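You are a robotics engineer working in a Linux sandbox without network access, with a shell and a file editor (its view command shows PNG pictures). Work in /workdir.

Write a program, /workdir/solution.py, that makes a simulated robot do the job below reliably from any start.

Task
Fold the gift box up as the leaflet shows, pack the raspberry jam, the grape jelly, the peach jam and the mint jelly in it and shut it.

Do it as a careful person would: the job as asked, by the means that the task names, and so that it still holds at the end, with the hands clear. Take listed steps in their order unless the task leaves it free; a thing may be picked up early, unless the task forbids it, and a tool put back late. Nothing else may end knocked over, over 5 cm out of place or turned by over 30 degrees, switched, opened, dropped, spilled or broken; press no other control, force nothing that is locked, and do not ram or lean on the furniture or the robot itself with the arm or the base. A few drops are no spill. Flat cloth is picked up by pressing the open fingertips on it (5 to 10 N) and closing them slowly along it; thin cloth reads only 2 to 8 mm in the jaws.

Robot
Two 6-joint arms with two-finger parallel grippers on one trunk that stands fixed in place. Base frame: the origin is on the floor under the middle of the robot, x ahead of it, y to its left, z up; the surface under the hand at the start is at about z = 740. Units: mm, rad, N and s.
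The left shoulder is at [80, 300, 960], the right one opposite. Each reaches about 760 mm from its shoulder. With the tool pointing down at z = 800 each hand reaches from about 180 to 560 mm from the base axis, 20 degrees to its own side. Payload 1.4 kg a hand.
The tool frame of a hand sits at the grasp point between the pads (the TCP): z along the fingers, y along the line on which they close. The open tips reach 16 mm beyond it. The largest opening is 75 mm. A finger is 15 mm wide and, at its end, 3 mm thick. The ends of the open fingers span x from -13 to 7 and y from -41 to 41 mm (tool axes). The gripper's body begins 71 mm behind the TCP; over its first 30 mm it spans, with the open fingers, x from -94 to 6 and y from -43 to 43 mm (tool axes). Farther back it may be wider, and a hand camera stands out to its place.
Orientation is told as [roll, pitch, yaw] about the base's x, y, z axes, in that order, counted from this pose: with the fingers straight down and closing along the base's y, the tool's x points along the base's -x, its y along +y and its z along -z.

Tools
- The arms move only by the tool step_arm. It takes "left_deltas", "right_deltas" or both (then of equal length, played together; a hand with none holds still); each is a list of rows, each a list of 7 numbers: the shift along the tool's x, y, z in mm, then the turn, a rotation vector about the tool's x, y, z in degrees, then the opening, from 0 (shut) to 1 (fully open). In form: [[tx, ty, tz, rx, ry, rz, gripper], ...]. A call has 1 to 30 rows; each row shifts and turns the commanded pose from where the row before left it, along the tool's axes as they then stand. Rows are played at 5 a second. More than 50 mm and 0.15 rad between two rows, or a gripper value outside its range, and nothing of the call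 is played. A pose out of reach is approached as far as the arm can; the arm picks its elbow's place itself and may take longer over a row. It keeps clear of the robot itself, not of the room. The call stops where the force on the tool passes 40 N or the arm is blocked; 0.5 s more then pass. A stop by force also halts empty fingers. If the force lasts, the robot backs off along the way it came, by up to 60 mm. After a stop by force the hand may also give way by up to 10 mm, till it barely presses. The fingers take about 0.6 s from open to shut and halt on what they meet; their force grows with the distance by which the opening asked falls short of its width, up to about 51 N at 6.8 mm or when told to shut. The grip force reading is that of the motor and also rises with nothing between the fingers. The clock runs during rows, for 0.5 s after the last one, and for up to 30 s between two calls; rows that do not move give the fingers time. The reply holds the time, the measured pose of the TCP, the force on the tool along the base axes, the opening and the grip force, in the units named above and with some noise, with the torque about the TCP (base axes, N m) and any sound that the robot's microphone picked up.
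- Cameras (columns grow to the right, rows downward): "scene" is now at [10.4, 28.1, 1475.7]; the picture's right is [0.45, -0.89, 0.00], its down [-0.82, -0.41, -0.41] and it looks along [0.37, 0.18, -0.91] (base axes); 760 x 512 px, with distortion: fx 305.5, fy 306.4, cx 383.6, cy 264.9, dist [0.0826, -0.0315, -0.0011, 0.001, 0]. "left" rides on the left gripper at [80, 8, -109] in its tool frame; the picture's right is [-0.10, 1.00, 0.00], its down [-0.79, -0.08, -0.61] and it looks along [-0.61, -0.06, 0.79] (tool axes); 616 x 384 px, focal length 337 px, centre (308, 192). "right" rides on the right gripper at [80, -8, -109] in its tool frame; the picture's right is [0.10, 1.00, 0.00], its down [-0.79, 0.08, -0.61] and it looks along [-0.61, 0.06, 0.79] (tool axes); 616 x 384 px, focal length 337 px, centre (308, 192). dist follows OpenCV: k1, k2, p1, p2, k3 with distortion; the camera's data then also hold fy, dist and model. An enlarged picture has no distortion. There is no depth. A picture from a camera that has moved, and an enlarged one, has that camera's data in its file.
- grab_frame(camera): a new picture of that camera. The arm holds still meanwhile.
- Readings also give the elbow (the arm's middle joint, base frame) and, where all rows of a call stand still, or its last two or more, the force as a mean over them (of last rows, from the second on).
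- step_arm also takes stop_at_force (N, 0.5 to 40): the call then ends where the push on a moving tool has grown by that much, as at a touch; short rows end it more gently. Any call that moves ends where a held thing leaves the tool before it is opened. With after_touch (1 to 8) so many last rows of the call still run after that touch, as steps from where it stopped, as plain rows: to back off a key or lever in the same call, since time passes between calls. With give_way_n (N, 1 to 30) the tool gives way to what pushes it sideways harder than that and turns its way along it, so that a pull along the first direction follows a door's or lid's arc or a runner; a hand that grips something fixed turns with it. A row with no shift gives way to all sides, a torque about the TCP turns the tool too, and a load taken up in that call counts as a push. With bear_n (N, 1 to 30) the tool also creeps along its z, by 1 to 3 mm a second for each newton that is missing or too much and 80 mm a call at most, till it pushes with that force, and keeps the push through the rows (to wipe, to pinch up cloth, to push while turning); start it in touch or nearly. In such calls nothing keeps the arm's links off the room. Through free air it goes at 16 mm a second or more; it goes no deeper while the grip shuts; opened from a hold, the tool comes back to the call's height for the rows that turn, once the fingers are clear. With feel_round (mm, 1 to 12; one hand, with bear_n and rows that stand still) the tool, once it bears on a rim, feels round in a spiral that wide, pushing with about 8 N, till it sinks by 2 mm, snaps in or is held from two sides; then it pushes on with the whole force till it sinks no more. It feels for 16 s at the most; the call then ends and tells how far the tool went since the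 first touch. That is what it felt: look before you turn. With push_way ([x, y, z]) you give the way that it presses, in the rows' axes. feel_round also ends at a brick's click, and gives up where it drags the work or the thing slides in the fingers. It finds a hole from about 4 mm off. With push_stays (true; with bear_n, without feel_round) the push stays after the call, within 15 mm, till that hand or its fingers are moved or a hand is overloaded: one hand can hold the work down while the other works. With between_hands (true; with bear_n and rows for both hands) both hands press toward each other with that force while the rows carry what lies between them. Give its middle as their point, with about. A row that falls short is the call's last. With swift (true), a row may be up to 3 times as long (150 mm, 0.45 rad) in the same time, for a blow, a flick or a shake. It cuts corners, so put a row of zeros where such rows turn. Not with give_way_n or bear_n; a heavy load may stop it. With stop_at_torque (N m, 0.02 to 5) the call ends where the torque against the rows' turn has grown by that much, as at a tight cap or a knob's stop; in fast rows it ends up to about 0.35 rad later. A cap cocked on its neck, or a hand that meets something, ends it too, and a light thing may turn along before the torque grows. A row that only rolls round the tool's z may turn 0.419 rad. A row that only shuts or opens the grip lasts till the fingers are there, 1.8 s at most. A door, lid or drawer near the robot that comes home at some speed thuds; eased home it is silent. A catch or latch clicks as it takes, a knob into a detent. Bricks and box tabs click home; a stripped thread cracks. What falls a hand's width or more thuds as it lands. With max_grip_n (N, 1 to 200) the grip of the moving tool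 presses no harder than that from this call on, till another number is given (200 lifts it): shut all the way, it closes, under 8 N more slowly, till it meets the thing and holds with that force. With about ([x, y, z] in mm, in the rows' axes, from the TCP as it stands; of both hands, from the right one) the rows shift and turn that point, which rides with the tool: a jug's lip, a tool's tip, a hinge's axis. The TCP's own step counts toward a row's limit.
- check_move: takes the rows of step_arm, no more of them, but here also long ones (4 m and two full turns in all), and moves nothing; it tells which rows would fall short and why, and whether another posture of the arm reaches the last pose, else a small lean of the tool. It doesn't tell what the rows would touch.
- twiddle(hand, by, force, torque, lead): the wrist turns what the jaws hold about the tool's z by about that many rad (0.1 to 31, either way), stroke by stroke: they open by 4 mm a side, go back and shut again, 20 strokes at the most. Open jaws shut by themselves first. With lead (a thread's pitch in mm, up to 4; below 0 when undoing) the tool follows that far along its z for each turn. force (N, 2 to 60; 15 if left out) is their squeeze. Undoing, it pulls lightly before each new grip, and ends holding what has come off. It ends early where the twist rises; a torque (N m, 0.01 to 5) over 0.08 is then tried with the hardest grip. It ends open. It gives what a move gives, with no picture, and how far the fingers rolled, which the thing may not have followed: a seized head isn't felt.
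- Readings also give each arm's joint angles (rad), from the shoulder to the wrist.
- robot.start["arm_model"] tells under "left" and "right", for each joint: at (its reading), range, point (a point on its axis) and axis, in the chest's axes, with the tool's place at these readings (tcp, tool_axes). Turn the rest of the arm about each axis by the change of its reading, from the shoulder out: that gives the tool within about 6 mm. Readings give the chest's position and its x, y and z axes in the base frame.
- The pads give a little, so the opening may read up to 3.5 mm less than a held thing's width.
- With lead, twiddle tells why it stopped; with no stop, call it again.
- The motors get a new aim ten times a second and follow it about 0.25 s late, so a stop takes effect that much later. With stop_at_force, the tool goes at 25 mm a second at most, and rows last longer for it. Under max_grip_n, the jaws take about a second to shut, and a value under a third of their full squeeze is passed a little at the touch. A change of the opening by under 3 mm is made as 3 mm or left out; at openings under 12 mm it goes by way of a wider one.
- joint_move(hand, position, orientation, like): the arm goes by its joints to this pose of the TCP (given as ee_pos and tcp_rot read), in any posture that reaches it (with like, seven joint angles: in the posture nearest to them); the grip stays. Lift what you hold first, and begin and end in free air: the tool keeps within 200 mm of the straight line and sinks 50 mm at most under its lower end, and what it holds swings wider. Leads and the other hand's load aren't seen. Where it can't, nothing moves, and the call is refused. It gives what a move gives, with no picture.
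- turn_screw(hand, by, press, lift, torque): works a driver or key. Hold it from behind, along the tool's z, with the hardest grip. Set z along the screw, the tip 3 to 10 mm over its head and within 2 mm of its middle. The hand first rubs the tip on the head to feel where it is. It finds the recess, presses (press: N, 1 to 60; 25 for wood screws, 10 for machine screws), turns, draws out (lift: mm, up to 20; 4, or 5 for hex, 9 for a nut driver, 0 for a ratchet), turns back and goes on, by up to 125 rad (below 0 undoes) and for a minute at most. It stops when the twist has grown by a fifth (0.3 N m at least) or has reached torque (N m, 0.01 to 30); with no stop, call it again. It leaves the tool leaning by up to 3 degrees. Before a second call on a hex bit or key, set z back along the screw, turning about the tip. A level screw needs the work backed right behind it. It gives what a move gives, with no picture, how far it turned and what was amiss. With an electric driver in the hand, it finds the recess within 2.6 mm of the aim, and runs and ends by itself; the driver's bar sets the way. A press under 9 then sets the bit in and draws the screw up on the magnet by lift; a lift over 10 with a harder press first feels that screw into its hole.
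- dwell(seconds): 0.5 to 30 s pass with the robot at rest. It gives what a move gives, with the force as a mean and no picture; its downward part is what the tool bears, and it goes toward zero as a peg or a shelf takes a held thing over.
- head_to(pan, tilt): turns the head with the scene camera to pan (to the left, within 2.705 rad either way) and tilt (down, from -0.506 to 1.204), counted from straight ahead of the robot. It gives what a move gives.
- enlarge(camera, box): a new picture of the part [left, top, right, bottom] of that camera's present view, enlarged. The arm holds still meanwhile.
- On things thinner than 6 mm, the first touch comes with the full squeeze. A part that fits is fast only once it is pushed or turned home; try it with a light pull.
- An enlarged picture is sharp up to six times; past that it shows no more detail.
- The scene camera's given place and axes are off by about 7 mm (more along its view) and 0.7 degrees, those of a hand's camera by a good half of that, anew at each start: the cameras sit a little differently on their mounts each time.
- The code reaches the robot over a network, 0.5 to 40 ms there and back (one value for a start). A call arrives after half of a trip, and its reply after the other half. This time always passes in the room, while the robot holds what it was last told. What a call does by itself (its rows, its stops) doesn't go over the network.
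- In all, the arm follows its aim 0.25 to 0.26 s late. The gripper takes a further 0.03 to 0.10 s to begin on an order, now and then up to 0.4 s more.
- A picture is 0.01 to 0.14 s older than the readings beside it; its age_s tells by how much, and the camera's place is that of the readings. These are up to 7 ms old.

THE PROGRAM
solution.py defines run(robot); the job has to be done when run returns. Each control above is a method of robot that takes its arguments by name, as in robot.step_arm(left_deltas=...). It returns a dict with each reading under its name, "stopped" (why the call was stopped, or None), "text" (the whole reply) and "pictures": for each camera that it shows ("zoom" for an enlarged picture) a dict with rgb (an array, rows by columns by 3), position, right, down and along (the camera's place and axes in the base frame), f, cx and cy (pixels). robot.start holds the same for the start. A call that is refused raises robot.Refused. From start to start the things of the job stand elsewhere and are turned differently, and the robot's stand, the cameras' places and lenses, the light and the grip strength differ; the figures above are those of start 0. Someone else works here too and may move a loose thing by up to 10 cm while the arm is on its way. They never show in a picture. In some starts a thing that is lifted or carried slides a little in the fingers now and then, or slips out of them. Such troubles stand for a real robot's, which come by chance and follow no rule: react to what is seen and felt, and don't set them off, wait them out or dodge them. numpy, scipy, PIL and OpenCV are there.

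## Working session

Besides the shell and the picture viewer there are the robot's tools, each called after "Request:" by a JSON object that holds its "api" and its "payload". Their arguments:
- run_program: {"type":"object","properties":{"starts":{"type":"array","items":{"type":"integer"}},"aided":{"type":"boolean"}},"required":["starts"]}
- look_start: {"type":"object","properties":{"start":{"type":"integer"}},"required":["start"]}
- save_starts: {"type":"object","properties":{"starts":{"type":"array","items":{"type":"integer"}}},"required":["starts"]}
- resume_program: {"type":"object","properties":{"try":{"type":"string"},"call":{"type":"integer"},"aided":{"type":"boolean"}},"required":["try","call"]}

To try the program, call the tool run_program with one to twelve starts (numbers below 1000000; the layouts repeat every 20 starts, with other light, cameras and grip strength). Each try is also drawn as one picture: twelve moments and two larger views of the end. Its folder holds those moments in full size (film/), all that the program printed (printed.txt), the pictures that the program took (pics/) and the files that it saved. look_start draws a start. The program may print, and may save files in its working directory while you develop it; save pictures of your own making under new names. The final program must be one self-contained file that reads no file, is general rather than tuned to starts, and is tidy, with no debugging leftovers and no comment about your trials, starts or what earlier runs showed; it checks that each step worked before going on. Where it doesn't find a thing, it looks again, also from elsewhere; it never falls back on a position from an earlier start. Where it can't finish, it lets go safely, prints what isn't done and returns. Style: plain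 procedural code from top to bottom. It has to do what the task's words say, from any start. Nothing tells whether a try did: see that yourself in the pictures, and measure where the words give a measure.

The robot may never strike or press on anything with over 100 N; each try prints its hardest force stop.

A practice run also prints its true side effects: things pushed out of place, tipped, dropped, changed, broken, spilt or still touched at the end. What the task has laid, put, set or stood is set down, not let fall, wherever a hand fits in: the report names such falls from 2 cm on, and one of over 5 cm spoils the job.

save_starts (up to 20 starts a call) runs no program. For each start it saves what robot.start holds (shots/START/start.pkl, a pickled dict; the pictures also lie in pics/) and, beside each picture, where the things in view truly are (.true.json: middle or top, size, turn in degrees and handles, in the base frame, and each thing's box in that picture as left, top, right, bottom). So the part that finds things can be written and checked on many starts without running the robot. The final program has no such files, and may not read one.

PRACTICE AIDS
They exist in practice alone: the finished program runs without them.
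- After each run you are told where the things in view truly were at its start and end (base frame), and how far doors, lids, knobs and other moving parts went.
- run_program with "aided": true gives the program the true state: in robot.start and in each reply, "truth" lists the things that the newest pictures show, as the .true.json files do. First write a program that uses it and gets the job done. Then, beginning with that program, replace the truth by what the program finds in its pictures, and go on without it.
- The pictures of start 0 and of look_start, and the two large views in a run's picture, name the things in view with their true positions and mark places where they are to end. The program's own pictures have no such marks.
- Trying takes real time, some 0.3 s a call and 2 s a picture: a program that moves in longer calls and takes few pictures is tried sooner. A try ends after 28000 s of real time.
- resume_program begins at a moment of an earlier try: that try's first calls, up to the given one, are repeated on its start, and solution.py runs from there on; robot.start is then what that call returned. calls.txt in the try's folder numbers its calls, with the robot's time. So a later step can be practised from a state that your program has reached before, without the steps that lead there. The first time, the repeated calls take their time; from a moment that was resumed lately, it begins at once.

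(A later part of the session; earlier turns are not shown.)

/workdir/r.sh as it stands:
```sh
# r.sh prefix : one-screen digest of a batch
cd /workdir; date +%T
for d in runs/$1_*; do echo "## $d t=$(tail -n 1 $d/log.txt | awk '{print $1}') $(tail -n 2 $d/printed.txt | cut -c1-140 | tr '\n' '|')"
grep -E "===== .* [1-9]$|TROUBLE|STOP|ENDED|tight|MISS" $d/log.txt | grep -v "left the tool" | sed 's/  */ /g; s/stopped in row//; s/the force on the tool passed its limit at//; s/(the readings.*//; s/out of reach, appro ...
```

Request:
{"api": "run_program", "payload": {"starts": [41,43,44,45,46,47,49,50,52,53,55,56], "aided": true}}

```text
start 41: the program ran to its end; ended at 904 s after 616 calls; force stops 0; side effects: none; picture: runs/059_start41/film.png
truly, at the start (base frame, mm): gift box middle [386.0, -7.0, 741.0], turned -81.0 degrees; raspberry jam middle [233.0, 171.0, 761.0], turned -6.0 degrees; gift box inside top [390.0, -6.0, 743.0], turned -81.0 degrees; grape jelly middle [494.0, 248.0, 761.0], turned -177.0 degrees; peach jam middle [329.0, -286.0, 761.0], turned -62.0 degrees; mint jelly middle [290.0, -199.0, 761.0], turned -125.0 degrees; gift box left front ear middle [294.0, 118.0, 741.0], turned to -0.0 degrees (shut 90.0, open 0.0); gift box right front ear middle [335.0, -154.0, 741.0], turned to -0.0 degrees (shut 90.0, open 0.0); gift box front wall middle [313.0, -18.0, 741.0], turned to -0.0 degrees (shut 90.0, open 0.0); gift box left outer wall middle [363.0, 147.0, 741.0], turned to -0.0 degrees (shut 90.0, open 0.0); gift box left wall top middle [358.0, 183.0, 741.0], turned to -0.0 degrees (shut 90.0, open 0.0); gift box right outer wall middle [409.0, -161.0, 741.0], turned to -0.0 degrees (shut 90.0, open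 0.0); gift box right wall top middle [415.0, -197.0, 741.0], turned to -0.0 degrees (shut 90.0, open 0.0); gift box left inner wall middle [352.0, 217.0, 741.0], turned to -0.0 degrees (shut 90.0, open 0.0); gift box right inner wall middle [420.0, -231.0, 741.0], turned to -0.0 degrees (shut 90.0, open 0.0); gift box left back ear middle [437.0, 140.0, 741.0], turned to 0.0 degrees (shut 90.0, open 0.0)
truly, at the end (base frame, mm): gift box middle [401.0, 14.0, 741.0], turned -89.0 degrees; gift box left wall top middle [399.0, 134.0, 806.0], turned to 93.1 degrees (shut 90.0, open 0.0); gift box left front ear middle [375.0, 133.0, 772.0], turned to 89.3 degrees (shut 90.0, open 0.0); gift box left outer wall middle [399.0, 137.0, 774.0], turned to 89.6 degrees (shut 90.0, open 0.0); gift box left inner wall middle [399.0, 130.0, 774.0], turned to 86.2 degrees (shut 90.0, open 0.0); gift box left lid wing middle [402.0, 124.0, 782.0], turned to 94.1 degrees (shut 90.0, open 0.0); gift box right wall top middle [403.0, -107.0, 807.0], turned to 90.3 degrees (shut 90.0, open 0.0); gift box right front ear middle [379.0, -107.0, 772.0], turned to 89.3 degrees (shut 90.0, open 0.0); gift box right outer wall middle [403.0, -110.0, 774.0], turned to 89.6 degrees (shut 90.0, open 0.0); gift box right inner wall middle [403.0, -103.0, 775.0], turned to 89.0 degrees (shut 90.0, open 0.0); gift box right lid wing middle [406.0, -97.0, 782.0], turned to 92.8 degrees (shut 90.0, open 0.0)
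truly, parts that move: gift box left front ear turns from 90 (shut) to 0 (open) degrees: -0 at the start, -0 to 153 on the way, 89.3 at the end; gift box right front ear turns from 90 (shut) to 0 (open) degrees: -0 at the start, -0 to 143.7 on the way, 89.3 at the end; gift box front wall turns from 90 (shut) to 0 (open) degrees: -0 at the start, -0 to 133 on the way, 89.2 at the end; gift box left outer wall turns from 90 (shut) to 0 (open) degrees: -0 at the start, -0 to 90.4 on the way, 89.6 at the end; gift box left wall top turns from 90 (shut) to 0 (open) degrees: -0 at the start, -0.5 to 99.9 on the way, 93.1 at the end; gift box right outer wall turns from 90 (shut) to 0 (open) degrees: -0 at the start, -0 to 90.4 on the way, 89.6 at the end; gift box right wall top turns from 90 (shut) to 0 (open) degrees: -0 at the start, -0 to 98.4 on the way, 90.3 at the end; gift box left inner wall turns from 90 (shut) to 0 (open) degrees: -0 at the start, -0 to 110 on the way, 86.2 at the end
The box is folded, packed and shut.

start 43: the program ran to its end; ended at 975 s after 651 calls; force stops 2, the hardest at 40 N; side effects: none; picture: runs/059_start43/film.png
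truly, at the start (base frame, mm): gift box middle [373.0, -78.0, 741.0], turned -110.0 degrees; raspberry jam middle [591.0, 128.0, 761.0], turned -79.0 degrees; gift box inside top [377.0, -79.0, 743.0], turned -110.0 degrees; grape jelly middle [482.0, 219.0, 761.0], turned 138.0 degrees; peach jam middle [539.0, -353.0, 761.0], turned 23.0 degrees; mint jelly middle [360.0, -374.0, 761.0], turned 57.0 degrees; gift box right wall top middle [307.0, -258.0, 741.0], turned to -0.0 degrees (shut 90.0, open 0.0); gift box right outer wall middle [320.0, -224.0, 741.0], turned to -0.0 degrees (shut 90.0, open 0.0); gift box right inner wall middle [295.0, -291.0, 741.0], turned to -0.0 degrees (shut 90.0, open 0.0); gift box right front ear middle [258.0, -183.0, 741.0], turned to -0.0 degrees (shut 90.0, open 0.0); gift box right back ear middle [394.0, -232.0, 741.0], turned to 0.0 degrees (shut 90.0, open 0.0); gift box right lid wing middle [463.0, -254.0, 741.0], turned to 0.0 degrees (shut 90.0, open 0.0); gift box front wall middle [304.0, -53.0, 741.0], turned to -0.0 degrees (shut 90.0, open 0.0); gift box back wall middle [443.0, -103.0, 741.0], turned to -0.0 degrees (shut 90.0, open 0.0); gift box lid middle [511.0, -128.0, 741.0], turned to -0.0 degrees (shut 90.0, open 0.0); gift box left inner wall middle [451.0, 135.0, 741.0], turned to -0.0 degrees (shut 90.0, open 0.0)
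truly, at the end (base frame, mm): gift box middle [397.0, 11.0, 741.0], turned -88.0 degrees; gift box left wall top middle [393.0, 132.0, 807.0], turned to 89.9 degrees (shut 90.0, open 0.0); gift box left front ear middle [368.0, 131.0, 772.0], turned to 89.3 degrees (shut 90.0, open 0.0); gift box left outer wall middle [392.0, 135.0, 774.0], turned to 89.6 degrees (shut 90.0, open 0.0); gift box left inner wall middle [393.0, 128.0, 775.0], turned to 89.4 degrees (shut 90.0, open 0.0); gift box left lid wing middle [396.0, 121.0, 782.0], turned to 95.0 degrees (shut 90.0, open 0.0); gift box right wall top middle [401.0, -109.0, 806.0], turned to 94.1 degrees (shut 90.0, open 0.0); gift box right front ear middle [377.0, -110.0, 772.0], turned to 89.3 degrees (shut 90.0, open 0.0); gift box right outer wall middle [401.0, -112.0, 774.0], turned to 89.6 degrees (shut 90.0, open 0.0); gift box right inner wall middle [401.0, -105.0, 774.0], turned to 85.2 degrees (shut 90.0, open 0.0); gift box right lid wing middle [403.0, -99.0, 782.0], turned to 93.6 degrees (shut 90.0, open 0.0)
truly, parts that move: gift box right wall top turns from 90 (shut) to 0 (open) degrees: -0 at the start, -0 to 99.3 on the way, 94.1 at the end; gift box right outer wall turns from 90 (shut) to 0 (open) degrees: -0 at the start, -0.2 to 90.4 on the way, 89.6 at the end; gift box right inner wall turns from 90 (shut) to 0 (open) degrees: -0 at the start, -0 to 108.7 on the way, 85.2 at the end; gift box right front ear turns from 90 (shut) to 0 (open) degrees: -0 at the start, -0 to 145.8 on the way, 89.3 at the end; gift box right back ear turns from 90 (shut) to 0 (open) degrees: 0 at the start, -1.3 to 143.4 on the way, 89.3 at the end; gift box right lid wing turns from 90 (shut) to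 0 (open) degrees: 0 at the start, 0 to 162.1 on the way, 93.6 at the end; gift box front wall turns from 90 (shut) to 0 (open) degrees: -0 at the start, -0 to 131.5 on the way, 89.2 at the end; gift box back wall turns from 90 (shut) to 0 (open) degrees: -0 at the start, -0.5 to 136.3 on the way, 91.2 at the end
The box is folded, packed and shut.

start 44: the program ran to its end; ended at 861 s after 559 calls; force stops 0; side effects: none; picture: runs/059_start44/film.png
truly, at the start (base frame, mm): gift box middle [347.0, -50.0, 741.0], turned -102.0 degrees; raspberry jam middle [652.0, 272.0, 761.0], turned 135.0 degrees; gift box inside top [351.0, -51.0, 743.0], turned -102.0 degrees; grape jelly middle [526.0, 228.0, 761.0], turned 71.0 degrees; peach jam middle [519.0, -267.0, 761.0], turned 33.0 degrees; mint jelly middle [439.0, -284.0, 761.0], turned 109.0 degrees; gift box front wall middle [275.0, -34.0, 741.0], turned to -0.0 degrees (shut 90.0, open 0.0); gift box right front ear middle [247.0, -169.0, 741.0], turned to -0.0 degrees (shut 90.0, open 0.0); gift box right outer wall middle [314.0, -202.0, 741.0], turned to -0.0 degrees (shut 90.0, open 0.0); gift box right wall top middle [306.0, -237.0, 741.0], turned to -0.0 degrees (shut 90.0, open 0.0); gift box back wall middle [420.0, -66.0, 741.0], turned to -0.0 degrees (shut 90.0, open 0.0); gift box right back ear middle [388.0, -200.0, 741.0], turned to 0.0 degrees (shut 90.0, open 0.0); gift box right inner wall middle [299.0, -272.0, 741.0], turned to -0.0 degrees (shut 90.0, open 0.0); gift box left front ear middle [306.0, 100.0, 741.0], turned to -0.0 degrees (shut 90.0, open 0.0); gift box left outer wall middle [381.0, 102.0, 741.0], turned to -0.0 degrees (shut 90.0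, open 0.0); gift box lid middle [490.0, -81.0, 741.0], turned to -0.0 degrees (shut 90.0, open 0.0)
truly, at the end (base frame, mm): gift box middle [394.0, 13.0, 741.0], turned -89.0 degrees; gift box left wall top middle [392.0, 133.0, 806.0], turned to 91.9 degrees (shut 90.0, open 0.0); gift box left front ear middle [368.0, 133.0, 772.0], turned to 89.3 degrees (shut 90.0, open 0.0); gift box left outer wall middle [392.0, 136.0, 774.0], turned to 89.6 degrees (shut 90.0, open 0.0); gift box left inner wall middle [392.0, 129.0, 775.0], turned to 87.4 degrees (shut 90.0, open 0.0); gift box left lid wing middle [395.0, 124.0, 782.0], turned to 91.8 degrees (shut 90.0, open 0.0); gift box right wall top middle [395.0, -107.0, 806.0], turned to 93.8 degrees (shut 90.0, open 0.0); gift box right front ear middle [371.0, -108.0, 772.0], turned to 89.3 degrees (shut 90.0, open 0.0); gift box right outer wall middle [396.0, -111.0, 774.0], turned to 89.6 degrees (shut 90.0, open 0.0); gift box right inner wall middle [395.0, -104.0, 774.0], turned to 85.6 degrees (shut 90.0, open 0.0); gift box right lid wing middle [398.0, -98.0, 782.0], turned to 93.2 degrees (shut 90.0, open 0.0)
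truly, parts that move: gift box front wall turns from 90 (shut) to 0 (open) degrees: -0 at the start, -0 to 131.1 on the way, 89.2 at the end; gift box right front ear turns from 90 (shut) to 0 (open) degrees: -0 at the start, -0 to 143.6 on the way, 89.3 at the end; gift box right outer wall turns from 90 (shut) to 0 (open) degrees: -0 at the start, -0.3 to 90.4 on the way, 89.6 at the end; gift box right wall top turns from 90 (shut) to 0 (open) degrees: -0 at the start, -0 to 99.9 on the way, 93.8 at the end; gift box back wall turns from 90 (shut) to 0 (open) degrees: -0 at the start, -0 to 138.6 on the way, 91.2 at the end; gift box right back ear turns from 90 (shut) to 0 (open) degrees: 0 at the start, -1.1 to 142.6 on the way, 89.3 at the end; gift box right inner wall turns from 90 (shut) to 0 (open) degrees: -0 at the start, -0 to 109 on the way, 85.6 at the end; gift box left front ear turns from 90 (shut) to 0 (open) degrees: -0 at the start, -0 to 145.4 on the way, 89.3 at the end
The box is folded, packed and shut.

start 45: the program ran to its end; ended at 757 s after 551 calls; force stops 2, the hardest at 42 N; side effects: none; picture: runs/059_start45/film.png
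truly, at the start (base frame, mm): gift box middle [297.0, -25.0, 741.0], turned -98.0 degrees; raspberry jam middle [268.0, 458.0, 761.0], turned 55.0 degrees; gift box inside top [301.0, -25.0, 743.0], turned -98.0 degrees; grape jelly middle [505.0, 234.0, 761.0], turned -112.0 degrees; peach jam middle [289.0, -346.0, 761.0], turned -87.0 degrees; mint jelly middle [463.0, -201.0, 761.0], turned -110.0 degrees; gift box right back ear middle [350.0, -171.0, 741.0], turned to 0.0 degrees (shut 90.0, open 0.0); gift box right lid wing middle [422.0, -178.0, 741.0], turned to 0.0 degrees (shut 90.0, open 0.0); gift box right outer wall middle [276.0, -179.0, 741.0], turned to -0.0 degrees (shut 90.0, open 0.0); gift box right wall top middle [271.0, -215.0, 741.0], turned to -0.0 degrees (shut 90.0, open 0.0); gift box right inner wall middle [266.0, -249.0, 741.0], turned to -0.0 degrees (shut 90.0, open 0.0); gift box back wall middle [371.0, -35.0, 741.0], turned to -0.0 degrees (shut 90.0, open 0.0); gift box right front ear middle [207.0, -151.0, 741.0], turned to -0.0 degrees (shut 90.0, open 0.0); gift box lid middle [442.0, -45.0, 741.0], turned to -0.0 degrees (shut 90.0, open 0.0); gift box tuck flap middle [510.0, -54.0, 741.0], turned to -0.0 degrees (shut 90.0, open 0.0); gift box front wall middle [224.0, -14.0, 741.0], turned to -0.0 degrees (shut 90.0, open 0.0)
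truly, at the end (base frame, mm): gift box middle [404.0, 6.0, 741.0], turned -90.0 degrees; raspberry jam middle [411.0, 81.0, 764.0], turned 98.0 degrees; gift box inside top [408.0, 6.0, 743.0], turned -90.0 degrees; grape jelly middle [411.0, 30.0, 764.0], turned -108.0 degrees; peach jam middle [366.0, -437.0, 761.0], turned -87.0 degrees; mint jelly middle [532.0, -308.0, 761.0], turned -110.0 degrees; gift box left lid wing middle [446.0, 141.0, 845.0], turned to 1.1 degrees (shut 90.0, open 0.0); gift box left wall top middle [403.0, 126.0, 806.0], turned to 91.6 degrees (shut 90.0, open 0.0); gift box right lid wing middle [448.0, -129.0, 845.0], turned to 1.2 degrees (shut 90.0, open 0.0); gift box right wall top middle [405.0, -114.0, 806.0], turned to 93.5 degrees (shut 90.0, open 0.0); gift box left outer wall middle [403.0, 130.0, 774.0], turned to 89.6 degrees (shut 90.0, open 0.0); gift box left inner wall middle [403.0, 122.0, 775.0], turned to 87.8 degrees (shut 90.0, open 0.0); gift box right outer wall middle [405.0, -118.0, 774.0], turned to 89.6 degrees (shut 90.0, open 0.0); gift box right inner wall middle [405.0, -110.0, 774.0], turned to 85.9 degrees (shut 90.0, open 0.0)
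truly, parts that move: gift box right back ear turns from 90 (shut) to 0 (open) degrees: 0 at the start, -1.1 to 142.5 on the way, 89.3 at the end; gift box right lid wing turns from 90 (shut) to 0 (open) degrees: 0 at the start, 0 to 1.3 on the way, 1.2 at the end; gift box right outer wall turns from 90 (shut) to 0 (open) degrees: -0 at the start, -0.1 to 90.4 on the way, 89.6 at the end; gift box right wall top turns from 90 (shut) to 0 (open) degrees: -0 at the start, -0 to 99.5 on the way, 93.5 at the end; gift box right inner wall turns from 90 (shut) to 0 (open) degrees: -0 at the start, -0 to 110.5 on the way, 85.9 at the end; gift box back wall turns from 90 (shut) to 0 (open) degrees: -0 at the start, -0 to 137 on the way, 89.3 at the end; gift box right front ear turns from 90 (shut) to 0 (open) degrees: -0 at the start, -0 to 147 on the way, 89.3 at the end; gift box lid turns from 90 (shut) to 0 (open) degrees: -0 at the start, -0.1 to 10.9 on the way, -0.1 at the end
Stopped: couldn't pack the peach jam
Not done: pack the jars; bend the lid's flaps; shut the lid

start 46: the program ran to its end; ended at 863 s after 575 calls; force stops 0; side effects: none; picture: runs/059_start46/film.png
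truly, at the start (base frame, mm): gift box middle [290.0, -7.0, 741.0], turned -73.0 degrees; raspberry jam middle [471.0, 367.0, 761.0], turned 112.0 degrees; gift box inside top [294.0, -6.0, 743.0], turned -73.0 degrees; grape jelly middle [318.0, 366.0, 761.0], turned 137.0 degrees; peach jam middle [308.0, -328.0, 761.0], turned -141.0 degrees; mint jelly middle [514.0, -288.0, 761.0], turned 169.0 degrees; gift box right outer wall middle [336.0, -156.0, 741.0], turned to -0.0 degrees (shut 90.0, open 0.0); gift box right front ear middle [262.0, -160.0, 741.0], turned to -0.0 degrees (shut 90.0, open 0.0); gift box right wall top middle [346.0, -190.0, 741.0], turned to -0.0 degrees (shut 90.0, open 0.0); gift box right back ear middle [400.0, -117.0, 741.0], turned to 0.0 degrees (shut 90.0, open 0.0); gift box right inner wall middle [357.0, -224.0, 741.0], turned to -0.0 degrees (shut 90.0, open 0.0); gift box front wall middle [220.0, -28.0, 741.0], turned to -0.0 degrees (shut 90.0, open 0.0); gift box back wall middle [361.0, 15.0, 741.0], turned to -0.0 degrees (shut 90.0, open 0.0); gift box right lid wing middle [468.0, -93.0, 741.0], turned to 0.0 degrees (shut 90.0, open 0.0); gift box left back ear middle [319.0, 146.0, 741.0], turned to 0.0 degrees (shut 90.0, open 0.0); gift box left outer wall middle [245.0, 142.0, 741.0], turned to -0.0 degrees (shut 90.0, open 0.0)
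truly, at the end (base frame, mm): gift box middle [404.0, -1.0, 741.0], turned -88.0 degrees; gift box right wall top middle [407.0, -121.0, 806.0], turned to 90.9 degrees (shut 90.0, open 0.0); gift box right front ear middle [383.0, -122.0, 772.0], turned to 89.3 degrees (shut 90.0, open 0.0); gift box left wall top middle [401.0, 119.0, 806.0], turned to 91.3 degrees (shut 90.0, open 0.0); gift box right outer wall middle [407.0, -125.0, 774.0], turned to 89.6 degrees (shut 90.0, open 0.0); gift box left front ear middle [376.0, 118.0, 772.0], turned to 89.3 degrees (shut 90.0, open 0.0); gift box right inner wall middle [407.0, -117.0, 775.0], turned to 88.5 degrees (shut 90.0, open 0.0); gift box right lid wing middle [410.0, -112.0, 782.0], turned to 92.2 degrees (shut 90.0, open 0.0); gift box left outer wall middle [400.0, 122.0, 774.0], turned to 89.6 degrees (shut 90.0, open 0.0); gift box left inner wall middle [401.0, 115.0, 775.0], turned to 88.1 degrees (shut 90.0, open 0.0); gift box left lid wing middle [404.0, 110.0, 782.0], turned to 93.6 degrees (shut 90.0, open 0.0)
truly, parts that move: gift box right outer wall turns from 90 (shut) to 0 (open) degrees: -0 at the start, -0 to 90.4 on the way, 89.6 at the end; gift box right front ear turns from 90 (shut) to 0 (open) degrees: -0 at the start, -0 to 145 on the way, 89.3 at the end; gift box right wall top turns from 90 (shut) to 0 (open) degrees: -0 at the start, -0 to 99.7 on the way, 90.9 at the end; gift box right back ear turns from 90 (shut) to 0 (open) degrees: 0 at the start, -1.1 to 141.4 on the way, 89.3 at the end; gift box right inner wall turns from 90 (shut) to 0 (open) degrees: -0 at the start, -0 to 109.3 on the way, 88.5 at the end; gift box front wall turns from 90 (shut) to 0 (open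) degrees: -0 at the start, -0 to 132.3 on the way, 89.2 at the end; gift box back wall turns from 90 (shut) to 0 (open) degrees: -0 at the start, -0 to 137.8 on the way, 91.2 at the end; gift box right lid wing turns from 90 (shut) to 0 (open) degrees: 0 at the start, 0 to 159.6 on the way, 92.2 at the end
The box is folded, packed and shut.

start 47: the program ran to its end; ended at 912 s after 625 calls; force stops 0; side effects: none; picture: runs/059_start47/film.png
truly, at the start (base frame, mm): gift box middle [282.0, 65.0, 741.0], turned -102.0 degrees; raspberry jam middle [348.0, 387.0, 761.0], turned 171.0 degrees; gift box inside top [286.0, 64.0, 743.0], turned -102.0 degrees; grape jelly middle [305.0, 500.0, 761.0], turned 26.0 degrees; peach jam middle [377.0, -333.0, 761.0], turned 11.0 degrees; mint jelly middle [436.0, -209.0, 761.0], turned -59.0 degrees; gift box left outer wall middle [314.0, 217.0, 741.0], turned to -0.0 degrees (shut 90.0, open 0.0); gift box left front ear middle [239.0, 214.0, 741.0], turned to -0.0 degrees (shut 90.0, open 0.0); gift box left wall top middle [321.0, 252.0, 741.0], turned to -0.0 degrees (shut 90.0, open 0.0); gift box left back ear middle [381.0, 185.0, 741.0], turned to 0.0 degrees (shut 90.0, open 0.0); gift box left inner wall middle [328.0, 287.0, 741.0], turned to -0.0 degrees (shut 90.0, open 0.0); gift box front wall middle [210.0, 79.0, 741.0], turned to -0.0 degrees (shut 90.0, open 0.0); gift box back wall middle [355.0, 50.0, 741.0], turned to -0.0 degrees (shut 90.0, open 0.0); gift box left lid wing middle [451.0, 167.0, 741.0], turned to 0.0 degrees (shut 90.0, open 0.0); gift box lid middle [426.0, 35.0, 741.0], turned to -0.0 degrees (shut 90.0, open 0.0); gift box right front ear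 middle [184.0, -56.0, 741.0], turned to -0.0 degrees (shut 90.0, open 0.0)
truly, at the end (base frame, mm): gift box middle [389.0, 12.0, 741.0], turned -90.0 degrees; gift box left wall top middle [389.0, 132.0, 807.0], turned to 89.8 degrees (shut 90.0, open 0.0); gift box left front ear middle [365.0, 132.0, 772.0], turned to 89.3 degrees (shut 90.0, open 0.0); gift box right wall top middle [389.0, -108.0, 806.0], turned to 91.1 degrees (shut 90.0, open 0.0); gift box left outer wall middle [389.0, 136.0, 774.0], turned to 89.6 degrees (shut 90.0, open 0.0); gift box right front ear middle [365.0, -108.0, 772.0], turned to 89.3 degrees (shut 90.0, open 0.0); gift box left inner wall middle [389.0, 128.0, 775.0], turned to 89.6 degrees (shut 90.0, open 0.0); gift box left lid wing middle [392.0, 122.0, 782.0], turned to 94.0 degrees (shut 90.0, open 0.0); gift box right outer wall middle [389.0, -111.0, 774.0], turned to 89.6 degrees (shut 90.0, open 0.0); gift box right inner wall middle [389.0, -104.0, 775.0], turned to 88.3 degrees (shut 90.0, open 0.0); gift box right lid wing middle [392.0, -99.0, 782.0], turned to 92.9 degrees (shut 90.0, open 0.0)
truly, parts that move: gift box left outer wall turns from 90 (shut) to 0 (open) degrees: -0 at the start, -0 to 90.4 on the way, 89.6 at the end; gift box left front ear turns from 90 (shut) to 0 (open) degrees: -0 at the start, -0.1 to 146.3 on the way, 89.3 at the end; gift box left wall top turns from 90 (shut) to 0 (open) degrees: -0 at the start, -1 to 99.6 on the way, 89.8 at the end; gift box left back ear turns from 90 (shut) to 0 (open) degrees: 0 at the start, -3.4 to 145.3 on the way, 89.3 at the end; gift box left inner wall turns from 90 (shut) to 0 (open) degrees: -0 at the start, -0.8 to 110.8 on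 the way, 89.6 at the end; gift box front wall turns from 90 (shut) to 0 (open) degrees: -0 at the start, -0 to 122.7 on the way, 89.2 at the end; gift box back wall turns from 90 (shut) to 0 (open) degrees: -0 at the start, -0 to 136.9 on the way, 91.2 at the end; gift box left lid wing turns from 90 (shut) to 0 (open) degrees: 0 at the start, 0 to 162.8 on the way, 94 at the end
The box is folded, packed and shut.

start 49: the program ran to its end; ended at 875 s after 573 calls; force stops 0; side effects: none; picture: runs/059_start49/film.png
truly, at the start (base frame, mm): gift box middle [389.0, 67.0, 741.0], turned -74.0 degrees; raspberry jam middle [259.0, 283.0, 761.0], turned -52.0 degrees; gift box inside top [393.0, 68.0, 743.0], turned -74.0 degrees; grape jelly middle [449.0, 300.0, 761.0], turned 99.0 degrees; peach jam middle [538.0, -291.0, 761.0], turned 78.0 degrees; mint jelly middle [446.0, -301.0, 761.0], turned 61.0 degrees; gift box left outer wall middle [347.0, 218.0, 741.0], turned to -0.0 degrees (shut 90.0, open 0.0); gift box right front ear middle [357.0, -85.0, 741.0], turned to -0.0 degrees (shut 90.0, open 0.0); gift box left front ear middle [283.0, 181.0, 741.0], turned to -0.0 degrees (shut 90.0, open 0.0); gift box left back ear middle [422.0, 219.0, 741.0], turned to 0.0 degrees (shut 90.0, open 0.0); gift box right inner wall middle [450.0, -151.0, 741.0], turned to -0.0 degrees (shut 90.0, open 0.0); gift box right wall top middle [441.0, -118.0, 741.0], turned to -0.0 degrees (shut 90.0, open 0.0); gift box left wall top middle [338.0, 252.0, 741.0], turned to -0.0 degrees (shut 90.0, open 0.0); gift box right outer wall middle [431.0, -83.0, 741.0], turned to -0.0 degrees (shut 90.0, open 0.0); gift box front wall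 middle [318.0, 47.0, 741.0], turned to -0.0 degrees (shut 90.0, open 0.0); gift box back wall middle [461.0, 87.0, 741.0], turned to -0.0 degrees (shut 90.0, open 0.0)
truly, at the end (base frame, mm): gift box middle [395.0, 3.0, 741.0], turned -91.0 degrees; gift box right wall top middle [393.0, -117.0, 806.0], turned to 91.6 degrees (shut 90.0, open 0.0); gift box right front ear middle [369.0, -116.0, 772.0], turned to 89.3 degrees (shut 90.0, open 0.0); gift box left wall top middle [397.0, 124.0, 806.0], turned to 91.4 degrees (shut 90.0, open 0.0); gift box right outer wall middle [393.0, -120.0, 774.0], turned to 89.6 degrees (shut 90.0, open 0.0); gift box left front ear middle [373.0, 124.0, 772.0], turned to 89.3 degrees (shut 90.0, open 0.0); gift box right inner wall middle [393.0, -113.0, 775.0], turned to 87.8 degrees (shut 90.0, open 0.0); gift box right lid wing middle [396.0, -108.0, 782.0], turned to 92.1 degrees (shut 90.0, open 0.0); gift box left outer wall middle [397.0, 127.0, 774.0], turned to 89.6 degrees (shut 90.0, open 0.0); gift box left inner wall middle [397.0, 120.0, 775.0], turned to 87.9 degrees (shut 90.0, open 0.0); gift box left lid wing middle [400.0, 114.0, 782.0], turned to 92.7 degrees (shut 90.0, open 0.0)
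truly, parts that move: gift box left outer wall turns from 90 (shut) to 0 (open) degrees: -0 at the start, -0 to 90.4 on the way, 89.6 at the end; gift box right front ear turns from 90 (shut) to 0 (open) degrees: -0 at the start, -0 to 143.2 on the way, 89.3 at the end; gift box left front ear turns from 90 (shut) to 0 (open) degrees: -0 at the start, -0 to 148.8 on the way, 89.3 at the end; gift box left back ear turns from 90 (shut) to 0 (open) degrees: 0 at the start, -5 to 146.7 on the way, 89.3 at the end; gift box right inner wall turns from 90 (shut) to 0 (open) degrees: -0 at the start, -0.1 to 107.1 on the way, 87.8 at the end; gift box right wall top turns from 90 (shut) to 0 (open) degrees: -0 at the start, -0 to 99.9 on the way, 91.6 at the end; gift box left wall top turns from 90 (shut) to 0 (open) degrees: -0 at the start, -0.5 to 100 on the way, 91.4 at the end; gift box right outer wall turns from 90 (shut) to 0 (open) degrees: -0 at the start, -0 to 90.4 on the way, 89.6 at the end
The box is folded, packed and shut.

start 50: the program ran to its end; ended at 424 s after 293 calls; force stops 1, the hardest at 40 N; side effects: none; picture: runs/059_start50/film.png
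truly, at the start (base frame, mm): gift box middle [286.0, 0.0, 741.0], turned -86.0 degrees; raspberry jam middle [462.0, 243.0, 761.0], turned -42.0 degrees; gift box inside top [290.0, 0.0, 743.0], turned -86.0 degrees; grape jelly middle [546.0, 226.0, 761.0], turned 122.0 degrees; peach jam middle [538.0, -306.0, 761.0], turned -60.0 degrees; mint jelly middle [379.0, -373.0, 761.0], turned -130.0 degrees; gift box right outer wall middle [297.0, -156.0, 741.0], turned to -0.0 degrees (shut 90.0, open 0.0); gift box right wall top middle [299.0, -192.0, 741.0], turned to -0.0 degrees (shut 90.0, open 0.0); gift box right back ear middle [367.0, -133.0, 741.0], turned to 0.0 degrees (shut 90.0, open 0.0); gift box right inner wall middle [301.0, -226.0, 741.0], turned to -0.0 degrees (shut 90.0, open 0.0); gift box right front ear middle [223.0, -143.0, 741.0], turned to -0.0 degrees (shut 90.0, open 0.0); gift box right lid wing middle [440.0, -125.0, 741.0], turned to 0.0 degrees (shut 90.0, open 0.0); gift box back wall middle [360.0, 5.0, 741.0], turned to -0.0 degrees (shut 90.0, open 0.0); gift box front wall middle [212.0, -5.0, 741.0], turned to -0.0 degrees (shut 90.0, open 0.0); gift box lid middle [432.0, 10.0, 741.0], turned to -0.0 degrees (shut 90.0, open 0.0); gift box left inner wall middle [270.0, 226.0, 741.0], turned to -0.0 degrees (shut 90.0, open 0.0)
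truly, at the end (base frame, mm): gift box middle [415.0, 6.0, 749.0], turned -87.0 degrees; raspberry jam middle [486.0, 446.0, 761.0], turned -42.0 degrees; gift box inside top [419.0, 6.0, 750.0], turned -87.0 degrees; grape jelly middle [537.0, 315.0, 761.0], turned 123.0 degrees; peach jam middle [536.0, -317.0, 761.0], turned -60.0 degrees; mint jelly middle [440.0, -447.0, 761.0], turned -130.0 degrees; gift box left inner wall middle [404.0, 232.0, 748.0], turned to -0.1 degrees (shut 90.0, open 0.0); gift box right inner wall middle [426.0, -221.0, 750.0], turned to -0.1 degrees (shut 90.0, open 0.0); gift box left wall top middle [405.0, 198.0, 749.0], turned to -0.7 degrees (shut 90.0, open 0.0); gift box left front ear middle [363.0, 141.0, 787.0], turned to 0.6 degrees (shut 90.0, open 0.0); gift box right wall top middle [424.0, -186.0, 750.0], turned to -0.0 degrees (shut 90.0, open 0.0); gift box right front ear middle [376.0, -134.0, 787.0], turned to 0.7 degrees (shut 90.0, open 0.0); gift box left outer wall middle [407.0, 162.0, 749.0], turned to -0.0 degrees (shut 90.0, open 0.0); gift box right outer wall middle [422.0, -150.0, 749.0], turned to 0.7 degrees (shut 90.0, open 0.0); gift box left back ear middle [479.0, 147.0, 743.0], turned to 0.7 degrees (shut 90.0, open 0.0)
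truly, parts that move: gift box right outer wall turns from 90 (shut) to 0 (open) degrees: -0 at the start, -0.1 to 1.2 on the way, 0.7 at the end; gift box right wall top turns from 90 (shut) to 0 (open) degrees: -0 at the start, -0 to 0.1 on the way, -0 at the end; gift box right back ear turns from 90 (shut) to 0 (open) degrees: 0 at the start, -0.7 to 0.2 on the way, 0.2 at the end; gift box right inner wall turns from 90 (shut) to 0 (open) degrees: -0 at the start, -0.1 to -0 on the way, -0.1 at the end; gift box right front ear turns from 90 (shut) to 0 (open) degrees: -0 at the start, -0 to 1.5 on the way, 0.7 at the end; gift box right lid wing turns from 90 (shut) to 0 (open) degrees: 0 at the start, 0 to 0 on the way, 0 at the end; gift box back wall turns from 90 (shut) to 0 (open) degrees: -0 at the start, -0.1 to 71.4 on the way, 2.8 at the end; gift box front wall turns from 90 (shut) to 0 (open) degrees: -0 at the start, -0 to 117.9 on the way, 72.3 at the end
Stopped: couldn't raise the back wall
Not done: raise the front and back walls; turn the ears in; roll the side walls over; pack the jars; bend the lid's flaps; shut the lid

start 52: the program ran to its end; ended at 941 s after 590 calls; force stops 0; side effects: none; picture: runs/059_start52/film.png
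truly, at the start (base frame, mm): gift box middle [359.0, 212.0, 741.0], turned -83.0 degrees; raspberry jam middle [262.0, 463.0, 761.0], turned 79.0 degrees; gift box inside top [363.0, 213.0, 743.0], turned -83.0 degrees; grape jelly middle [626.0, 254.0, 761.0], turned -155.0 degrees; peach jam middle [593.0, -242.0, 761.0], turned -5.0 degrees; mint jelly middle [486.0, -149.0, 761.0], turned 168.0 degrees; gift box front wall middle [285.0, 203.0, 741.0], turned to -0.0 degrees (shut 90.0, open 0.0); gift box left front ear middle [270.0, 339.0, 741.0], turned to -0.0 degrees (shut 90.0, open 0.0); gift box back wall middle [432.0, 221.0, 741.0], turned to -0.0 degrees (shut 90.0, open 0.0); gift box left outer wall middle [339.0, 367.0, 741.0], turned to -0.0 degrees (shut 90.0, open 0.0); gift box left back ear middle [413.0, 358.0, 741.0], turned to 0.0 degrees (shut 90.0, open 0.0); gift box left wall top middle [334.0, 402.0, 741.0], turned to -0.0 degrees (shut 90.0, open 0.0); gift box right front ear middle [305.0, 66.0, 741.0], turned to -0.0 degrees (shut 90.0, open 0.0); gift box lid middle [504.0, 231.0, 741.0], turned to -0.0 degrees (shut 90.0, open 0.0); gift box left inner wall middle [330.0, 437.0, 741.0], turned to -0.0 degrees (shut 90.0, open 0.0); gift box right outer wall middle [378.0, 57.0, 741.0], turned to -0.0 degrees (shut 90.0, open 0.0)
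truly, at the end (base frame, mm): gift box middle [400.0, 5.0, 741.0], turned -91.0 degrees; gift box left wall top middle [403.0, 125.0, 806.0], turned to 93.2 degrees (shut 90.0, open 0.0); gift box left front ear middle [379.0, 125.0, 772.0], turned to 89.3 degrees (shut 90.0, open 0.0); gift box left outer wall middle [403.0, 128.0, 774.0], turned to 89.6 degrees (shut 90.0, open 0.0); gift box right wall top middle [397.0, -116.0, 806.0], turned to 94.1 degrees (shut 90.0, open 0.0); gift box left inner wall middle [403.0, 121.0, 774.0], turned to 86.1 degrees (shut 90.0, open 0.0); gift box right front ear middle [373.0, -115.0, 772.0], turned to 89.3 degrees (shut 90.0, open 0.0); gift box left lid wing middle [405.0, 114.0, 782.0], turned to 95.4 degrees (shut 90.0, open 0.0); gift box right outer wall middle [397.0, -119.0, 774.0], turned to 89.6 degrees (shut 90.0, open 0.0); gift box right inner wall middle [397.0, -112.0, 774.0], turned to 85.3 degrees (shut 90.0, open 0.0); gift box right lid wing middle [400.0, -106.0, 782.0], turned to 92.4 degrees (shut 90.0, open 0.0)
truly, parts that move: gift box front wall turns from 90 (shut) to 0 (open) degrees: -0 at the start, -0 to 130.8 on the way, 89.2 at the end; gift box left front ear turns from 90 (shut) to 0 (open) degrees: -0 at the start, -0 to 149.1 on the way, 89.3 at the end; gift box back wall turns from 90 (shut) to 0 (open) degrees: -0 at the start, -0 to 137.5 on the way, 91.2 at the end; gift box left outer wall turns from 90 (shut) to 0 (open) degrees: -0 at the start, -0 to 90.4 on the way, 89.6 at the end; gift box left back ear turns from 90 (shut) to 0 (open) degrees: 0 at the start, -4.2 to 146.6 on the way, 89.3 at the end; gift box left wall top turns from 90 (shut) to 0 (open) degrees: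 -0 at the start, -0.5 to 99.8 on the way, 93.2 at the end; gift box right front ear turns from 90 (shut) to 0 (open) degrees: -0 at the start, -0 to 146.4 on the way, 89.3 at the end; gift box lid turns from 90 (shut) to 0 (open) degrees: -0 at the start, -1.3 to 91.5 on the way, 91.3 at the end
The box is folded, packed and shut.

start 53: the program ran to its end; ended at 855 s after 569 calls; force stops 1, the hardest at 40 N; side effects: none; picture: runs/059_start53/film.png
truly, at the start (base frame, mm): gift box middle [396.0, 92.0, 741.0], turned -115.0 degrees; raspberry jam middle [596.0, 317.0, 761.0], turned -133.0 degrees; gift box inside top [400.0, 90.0, 743.0], turned -115.0 degrees; grape jelly middle [375.0, 348.0, 761.0], turned 108.0 degrees; peach jam middle [558.0, -246.0, 761.0], turned -161.0 degrees; mint jelly middle [532.0, -163.0, 761.0], turned -124.0 degrees; gift box right wall top middle [315.0, -82.0, 741.0], turned to -0.0 degrees (shut 90.0, open 0.0); gift box right inner wall middle [300.0, -113.0, 741.0], turned to -0.0 degrees (shut 90.0, open 0.0); gift box right outer wall middle [330.0, -49.0, 741.0], turned to -0.0 degrees (shut 90.0, open 0.0); gift box right back ear middle [403.0, -63.0, 741.0], turned to 0.0 degrees (shut 90.0, open 0.0); gift box right front ear middle [272.0, -2.0, 741.0], turned to -0.0 degrees (shut 90.0, open 0.0); gift box left front ear middle [389.0, 247.0, 741.0], turned to -0.0 degrees (shut 90.0, open 0.0); gift box front wall middle [329.0, 123.0, 741.0], turned to -0.0 degrees (shut 90.0, open 0.0); gift box right lid wing middle [470.0, -92.0, 741.0], turned to 0.0 degrees (shut 90.0, open 0.0); gift box left outer wall middle [462.0, 233.0, 741.0], turned to -0.0 degrees (shut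 90.0, open 0.0); gift box left wall top middle [477.0, 266.0, 741.0], turned to -0.0 degrees (shut 90.0, open 0.0)
truly, at the end (base frame, mm): gift box middle [398.0, -6.0, 741.0], turned -91.0 degrees; gift box right wall top middle [396.0, -126.0, 806.0], turned to 91.9 degrees (shut 90.0, open 0.0); gift box left wall top middle [399.0, 114.0, 807.0], turned to 89.5 degrees (shut 90.0, open 0.0); gift box left front ear middle [375.0, 114.0, 772.0], turned to 89.3 degrees (shut 90.0, open 0.0); gift box right front ear middle [372.0, -126.0, 772.0], turned to 89.3 degrees (shut 90.0, open 0.0); gift box right outer wall middle [396.0, -130.0, 774.0], turned to 89.6 degrees (shut 90.0, open 0.0); gift box left outer wall middle [399.0, 118.0, 774.0], turned to 89.6 degrees (shut 90.0, open 0.0); gift box left inner wall middle [399.0, 110.0, 775.0], turned to 89.8 degrees (shut 90.0, open 0.0); gift box right inner wall middle [396.0, -122.0, 775.0], turned to 87.4 degrees (shut 90.0, open 0.0); gift box right lid wing middle [399.0, -117.0, 782.0], turned to 92.9 degrees (shut 90.0, open 0.0); gift box left lid wing middle [402.0, 105.0, 782.0], turned to 93.1 degrees (shut 90.0, open 0.0)
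truly, parts that move: gift box right wall top turns from 90 (shut) to 0 (open) degrees: -0 at the start, -0.1 to 100.1 on the way, 91.9 at the end; gift box right inner wall turns from 90 (shut) to 0 (open) degrees: -0 at the start, -0.1 to 110.2 on the way, 87.4 at the end; gift box right outer wall turns from 90 (shut) to 0 (open) degrees: -0 at the start, -0 to 90.4 on the way, 89.6 at the end; gift box right back ear turns from 90 (shut) to 0 (open) degrees: 0 at the start, -1.1 to 142.9 on the way, 89.3 at the end; gift box right front ear turns from 90 (shut) to 0 (open) degrees: -0 at the start, -0 to 146.8 on the way, 89.3 at the end; gift box left front ear turns from 90 (shut) to 0 (open) degrees: -0 at the start, -0 to 148.3 on the way, 89.3 at the end; gift box front wall turns from 90 (shut) to 0 (open) degrees: -0 at the start, -0 to 126.3 on the way, 89.2 at the end; gift box right lid wing turns from 90 (shut) to 0 (open) degrees: 0 at the start, 0 to 160.1 on the way, 92.9 at the end
The box is folded, packed and shut.

start 55: the program ran to its end; ended at 883 s after 585 calls; force stops 2, the hardest at 40 N; side effects: none; picture: runs/059_start55/film.png
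truly, at the start (base frame, mm): gift box middle [329.0, 17.0, 741.0], turned -72.0 degrees; raspberry jam middle [534.0, 340.0, 761.0], turned 168.0 degrees; gift box inside top [333.0, 18.0, 743.0], turned -72.0 degrees; grape jelly middle [340.0, 365.0, 761.0], turned -9.0 degrees; peach jam middle [577.0, -140.0, 761.0], turned -146.0 degrees; mint jelly middle [504.0, -181.0, 761.0], turned 70.0 degrees; gift box right inner wall middle [398.0, -199.0, 741.0], turned to -0.0 degrees (shut 90.0, open 0.0); gift box left inner wall middle [259.0, 233.0, 741.0], turned to -0.0 degrees (shut 90.0, open 0.0); gift box right wall top middle [388.0, -166.0, 741.0], turned to -0.0 degrees (shut 90.0, open 0.0); gift box right front ear middle [302.0, -137.0, 741.0], turned to -0.0 degrees (shut 90.0, open 0.0); gift box left wall top middle [270.0, 199.0, 741.0], turned to -0.0 degrees (shut 90.0, open 0.0); gift box right outer wall middle [377.0, -132.0, 741.0], turned to -0.0 degrees (shut 90.0, open 0.0); gift box left outer wall middle [281.0, 165.0, 741.0], turned to -0.0 degrees (shut 90.0, open 0.0); gift box left back ear middle [355.0, 170.0, 741.0], turned to 0.0 degrees (shut 90.0, open 0.0)
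truly, at the end (base frame, mm): gift box middle [395.0, 2.0, 741.0], turned -89.0 degrees; gift box left wall top middle [393.0, 122.0, 806.0], turned to 91.8 degrees (shut 90.0, open 0.0); gift box left front ear middle [369.0, 122.0, 772.0], turned to 89.3 degrees (shut 90.0, open 0.0); gift box left outer wall middle [393.0, 125.0, 774.0], turned to 89.6 degrees (shut 90.0, open 0.0); gift box left inner wall middle [393.0, 118.0, 775.0], turned to 87.5 degrees (shut 90.0, open 0.0); gift box left lid wing middle [396.0, 113.0, 782.0], turned to 93.5 degrees (shut 90.0, open 0.0); gift box right wall top middle [398.0, -118.0, 806.0], turned to 94.0 degrees (shut 90.0, open 0.0); gift box right front ear middle [374.0, -119.0, 772.0], turned to 89.3 degrees (shut 90.0, open 0.0); gift box right outer wall middle [398.0, -122.0, 774.0], turned to 89.6 degrees (shut 90.0, open 0.0); gift box right inner wall middle [398.0, -114.0, 774.0], turned to 85.4 degrees (shut 90.0, open 0.0); gift box right lid wing middle [400.0, -109.0, 782.0], turned to 93.3 degrees (shut 90.0, open 0.0)
truly, parts that move: gift box right inner wall turns from 90 (shut) to 0 (open) degrees: -0 at the start, -0 to 108.2 on the way, 85.4 at the end; gift box left inner wall turns from 90 (shut) to 0 (open) degrees: -0 at the start, -0 to 109.7 on the way, 87.5 at the end; gift box right wall top turns from 90 (shut) to 0 (open) degrees: -0 at the start, -0 to 100 on the way, 94 at the end; gift box right front ear turns from 90 (shut) to 0 (open) degrees: -0 at the start, -0.9 to 142.5 on the way, 89.3 at the end; gift box left wall top turns from 90 (shut) to 0 (open) degrees: -0 at the start, -0.4 to 99.9 on the way, 91.8 at the end; gift box right outer wall turns from 90 (shut) to 0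 (open) degrees: -0 at the start, -0 to 90.4 on the way, 89.6 at the end; gift box left outer wall turns from 90 (shut) to 0 (open) degrees: -0 at the start, -0 to 90.4 on the way, 89.6 at the end; gift box left back ear turns from 90 (shut) to 0 (open) degrees: 0 at the start, -4.7 to 145.5 on the way, 89.3 at the end
The box is folded, packed and shut.

start 56: the program ran to its end; ended at 907 s after 580 calls; force stops 1, the hardest at 40 N; side effects: none; picture: runs/059_start56/film.png
truly, at the start (base frame, mm): gift box middle [453.0, 206.0, 741.0], turned -115.0 degrees; gift box inside top [457.0, 204.0, 743.0], turned -115.0 degrees; grape jelly middle [531.0, 527.0, 761.0], turned -154.0 degrees; peach jam middle [518.0, -124.0, 761.0], turned 162.0 degrees; mint jelly middle [434.0, -214.0, 761.0], turned -114.0 degrees; gift box front wall middle [387.0, 237.0, 741.0], turned to -0.0 degrees (shut 90.0, open 0.0); gift box right front ear middle [329.0, 112.0, 741.0], turned to -0.0 degrees (shut 90.0, open 0.0); gift box left front ear middle [447.0, 361.0, 741.0], turned to -0.0 degrees (shut 90.0, open 0.0); gift box right outer wall middle [386.0, 65.0, 741.0], turned to -0.0 degrees (shut 90.0, open 0.0); gift box right wall top middle [371.0, 32.0, 741.0], turned to -0.0 degrees (shut 90.0, open 0.0); gift box back wall middle [520.0, 174.0, 741.0], turned to -0.0 degrees (shut 90.0, open 0.0); gift box left outer wall middle [520.0, 347.0, 741.0], turned to -0.0 degrees (shut 90.0, open 0.0); gift box right back ear middle [459.0, 50.0, 741.0], turned to 0.0 degrees (shut 90.0, open 0.0); gift box right inner wall middle [356.0, 1.0, 741.0], turned to -0.0 degrees (shut 90.0, open 0.0); gift box left back ear middle [578.0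, 299.0, 741.0], turned to 0.0 degrees (shut 90.0, open 0.0); gift box left inner wall middle [551.0, 411.0, 741.0], turned to -0.0 degrees (shut 90.0, open 0.0)
truly, at the end (base frame, mm): gift box middle [399.0, 1.0, 741.0], turned -89.0 degrees; gift box right wall top middle [401.0, -119.0, 806.0], turned to 91.5 degrees (shut 90.0, open 0.0); gift box right front ear middle [377.0, -119.0, 772.0], turned to 89.3 degrees (shut 90.0, open 0.0); gift box right outer wall middle [401.0, -123.0, 774.0], turned to 89.6 degrees (shut 90.0, open 0.0); gift box left wall top middle [398.0, 121.0, 806.0], turned to 91.8 degrees (shut 90.0, open 0.0); gift box right inner wall middle [401.0, -115.0, 775.0], turned to 87.8 degrees (shut 90.0, open 0.0); gift box left front ear middle [374.0, 121.0, 772.0], turned to 89.3 degrees (shut 90.0, open 0.0); gift box right lid wing middle [404.0, -110.0, 782.0], turned to 92.8 degrees (shut 90.0, open 0.0); gift box left outer wall middle [398.0, 124.0, 774.0], turned to 89.6 degrees (shut 90.0, open 0.0); gift box left inner wall middle [398.0, 117.0, 775.0], turned to 87.5 degrees (shut 90.0, open 0.0); gift box left lid wing middle [401.0, 112.0, 782.0], turned to 93.1 degrees (shut 90.0, open 0.0)
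truly, parts that move: gift box front wall turns from 90 (shut) to 0 (open) degrees: -0 at the start, -0 to 127.5 on the way, 89.2 at the end; gift box right front ear turns from 90 (shut) to 0 (open) degrees: -0 at the start, -0.1 to 146.3 on the way, 89.3 at the end; gift box left front ear turns from 90 (shut) to 0 (open) degrees: -0 at the start, -0.1 to 146.7 on the way, 89.3 at the end; gift box right outer wall turns from 90 (shut) to 0 (open) degrees: -0 at the start, -0 to 90.4 on the way, 89.6 at the end; gift box right wall top turns from 90 (shut) to 0 (open) degrees: -0 at the start, -0.1 to 99.9 on the way, 91.5 at the end; gift box back wall turns from 90 (shut) to 0 (open) degrees: -0 at the start, -0 to 137.8 on the way, 91.2 at the end; gift box left outer wall turns from 90 (shut) to 0 (open) degrees: -0 at the start, -0 to 90.4 on the way, 89.6 at the end; gift box right back ear turns from 90 (shut) to 0 (open) degrees: 0 at the start, -1.1 to 139.8 on the way, 89.3 at the end
The box is folded, packed and shut.
```

```bash
cd /workdir; sh r.sh 059 100 16 | sed 's/The box is folded, packed and shut./OK/'; for d in runs/059*; do grep -A3 "AFTER A" $d/log.txt | grep -o "lid=[0-9]*([0-9]*)" | tr '\n' ' '; done
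```

```text
23:03:38
## runs/059_start41 t=899.4 OK|
 210.6 again: raise the front wall 1
## runs/059_start43 t=971.1 OK|
 187.1 again: raise the front wall 1
 198.4 STOP  2 (left hand):  40 N 
 198.4 TROUBLE  2 (left hand):  40 N 
 209.2 again: raise the front wall 2
 342.2 again: raise the back wall 1
 457.7 STOP  5 (right hand):  40 N 
 764.1 again: bend the left wing 1
## runs/059_start44 t=857.0 OK|
 183.8 again: raise the front wall 1
## runs/059_start45 t=756.9 Stopped: couldn't pack the peach jam|Not done: pack the jars; bend the lid's flaps; shut the lid|
 185.0 again: raise the front wall 1
 369.9 STOP  5 (left hand):  40 N 
 484.4 STOP right hand : row 1 (row 1: the arm would meet the other arm; short by 16.0 mm and 0.035 
 495.7 TROUBLE right hand : row 1 (row 1: the arm would meet the other arm; short by 44.0
 506.6 again: lock the right side wall 1
 531.4 STOP right hand : row 1 (row 1: the arm would meet the other arm; short by 11.0 mm and 0.035 
 536.7 STOP  3 (right hand):  42 N 
 536.7 TROUBLE  3 (right hand):  42 N 
 537.4 STOP left hand : row 1 (row 1: the arm would meet the other arm; short by 5.0 mm and 0.017 ra
 547.4 again: lock the right side wall 2
 571.7 STOP right hand : row 1 (row 1: the arm would meet the other arm; short by 13.0 mm and 0.035 
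 722.2 TROUBLE the peach jam isn't where it was
 728.0 again: pack the peach jam 1
 731.9 TROUBLE the peach jam isn't where it was
 737.7 again: pack the peach jam 2
 741.5 TROUBLE the peach jam isn't where it was
## runs/059_start46 t=858.6 OK|
 113.2 again: slide the blank into reach 1
 208.1 again: raise the front wall 1
## runs/059_start47 t=908.0 OK|
 32.0 STOP right hand : row 11 (row 11: the arm would meet the robot's body; short by 4.0 mm and 0.0
 98.7 again: slide the blank into reach 1
 192.9 again: raise the front wall 1
 322.1 again: raise the back wall 1
 648.9 TROUBLE the peach jam isn't where it was
 654.5 again: pack the peach jam 1
## runs/059_start49 t=871.2 OK|
 187.2 again: raise the front wall 1
## runs/059_start50 t=423.6 Stopped: couldn't raise the back wall|Not done: raise the front and back walls; turn the ears in; roll the side walls over; pack the jars; bend the lid's flaps; shut the lid|
 14.8 STOP left hand : row 9 (row 9: the arm would meet the robot's body; short by 8.0 mm and 0.07 r
 182.5 STOP  2 (right hand):  40 N 
 182.5 TROUBLE  2 (right hand):  40 N 
 191.8 again: raise the front wall 1
 319.3 again: raise the back wall 1
## runs/059_start52 t=936.4 OK|
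 219.3 again: raise the front wall 1
 734.1 again: bend the left wing 1
## runs/059_start53 t=851.0 OK|
 183.4 again: raise the front wall 1
 241.2 STOP  2 (right hand):  40 N 
 241.2 TROUBLE  2 (right hand):  40 N 
 243.3 MISS left
## runs/059_start55 t=879.0 OK|
 175.4 again: raise the front wall 1
 232.4 STOP  2 (left hand):  40 N 
 232.4 TROUBLE  2 (left hand):  40 N 
 234.3 MISS right
 243.3 again: raise the front wall 4
 417.9 STOP  5 (right hand):  40 N 
## runs/059_start56 t=903.2 OK|
 100.9 again: slide the blank into reach 1
 205.1 again: raise the front wall 1
 260.3 STOP  3 (right hand):  40 N 
 260.3 TROUBLE  3 (right hand):  40 N 
 262.4 MISS left
 534.9 STOP left hand : row 1 (row 1: the arm would meet the other arm; short by 6.0 mm and 0.017 ra
 814.6 again: shut the lid 1
lid=126(91) lid=127(91) lid=122(91) lid=130(91) lid=122(91) lid=128(91) lid=132(91) lid=128(91) lid=129(91) lid=129(91) 
```

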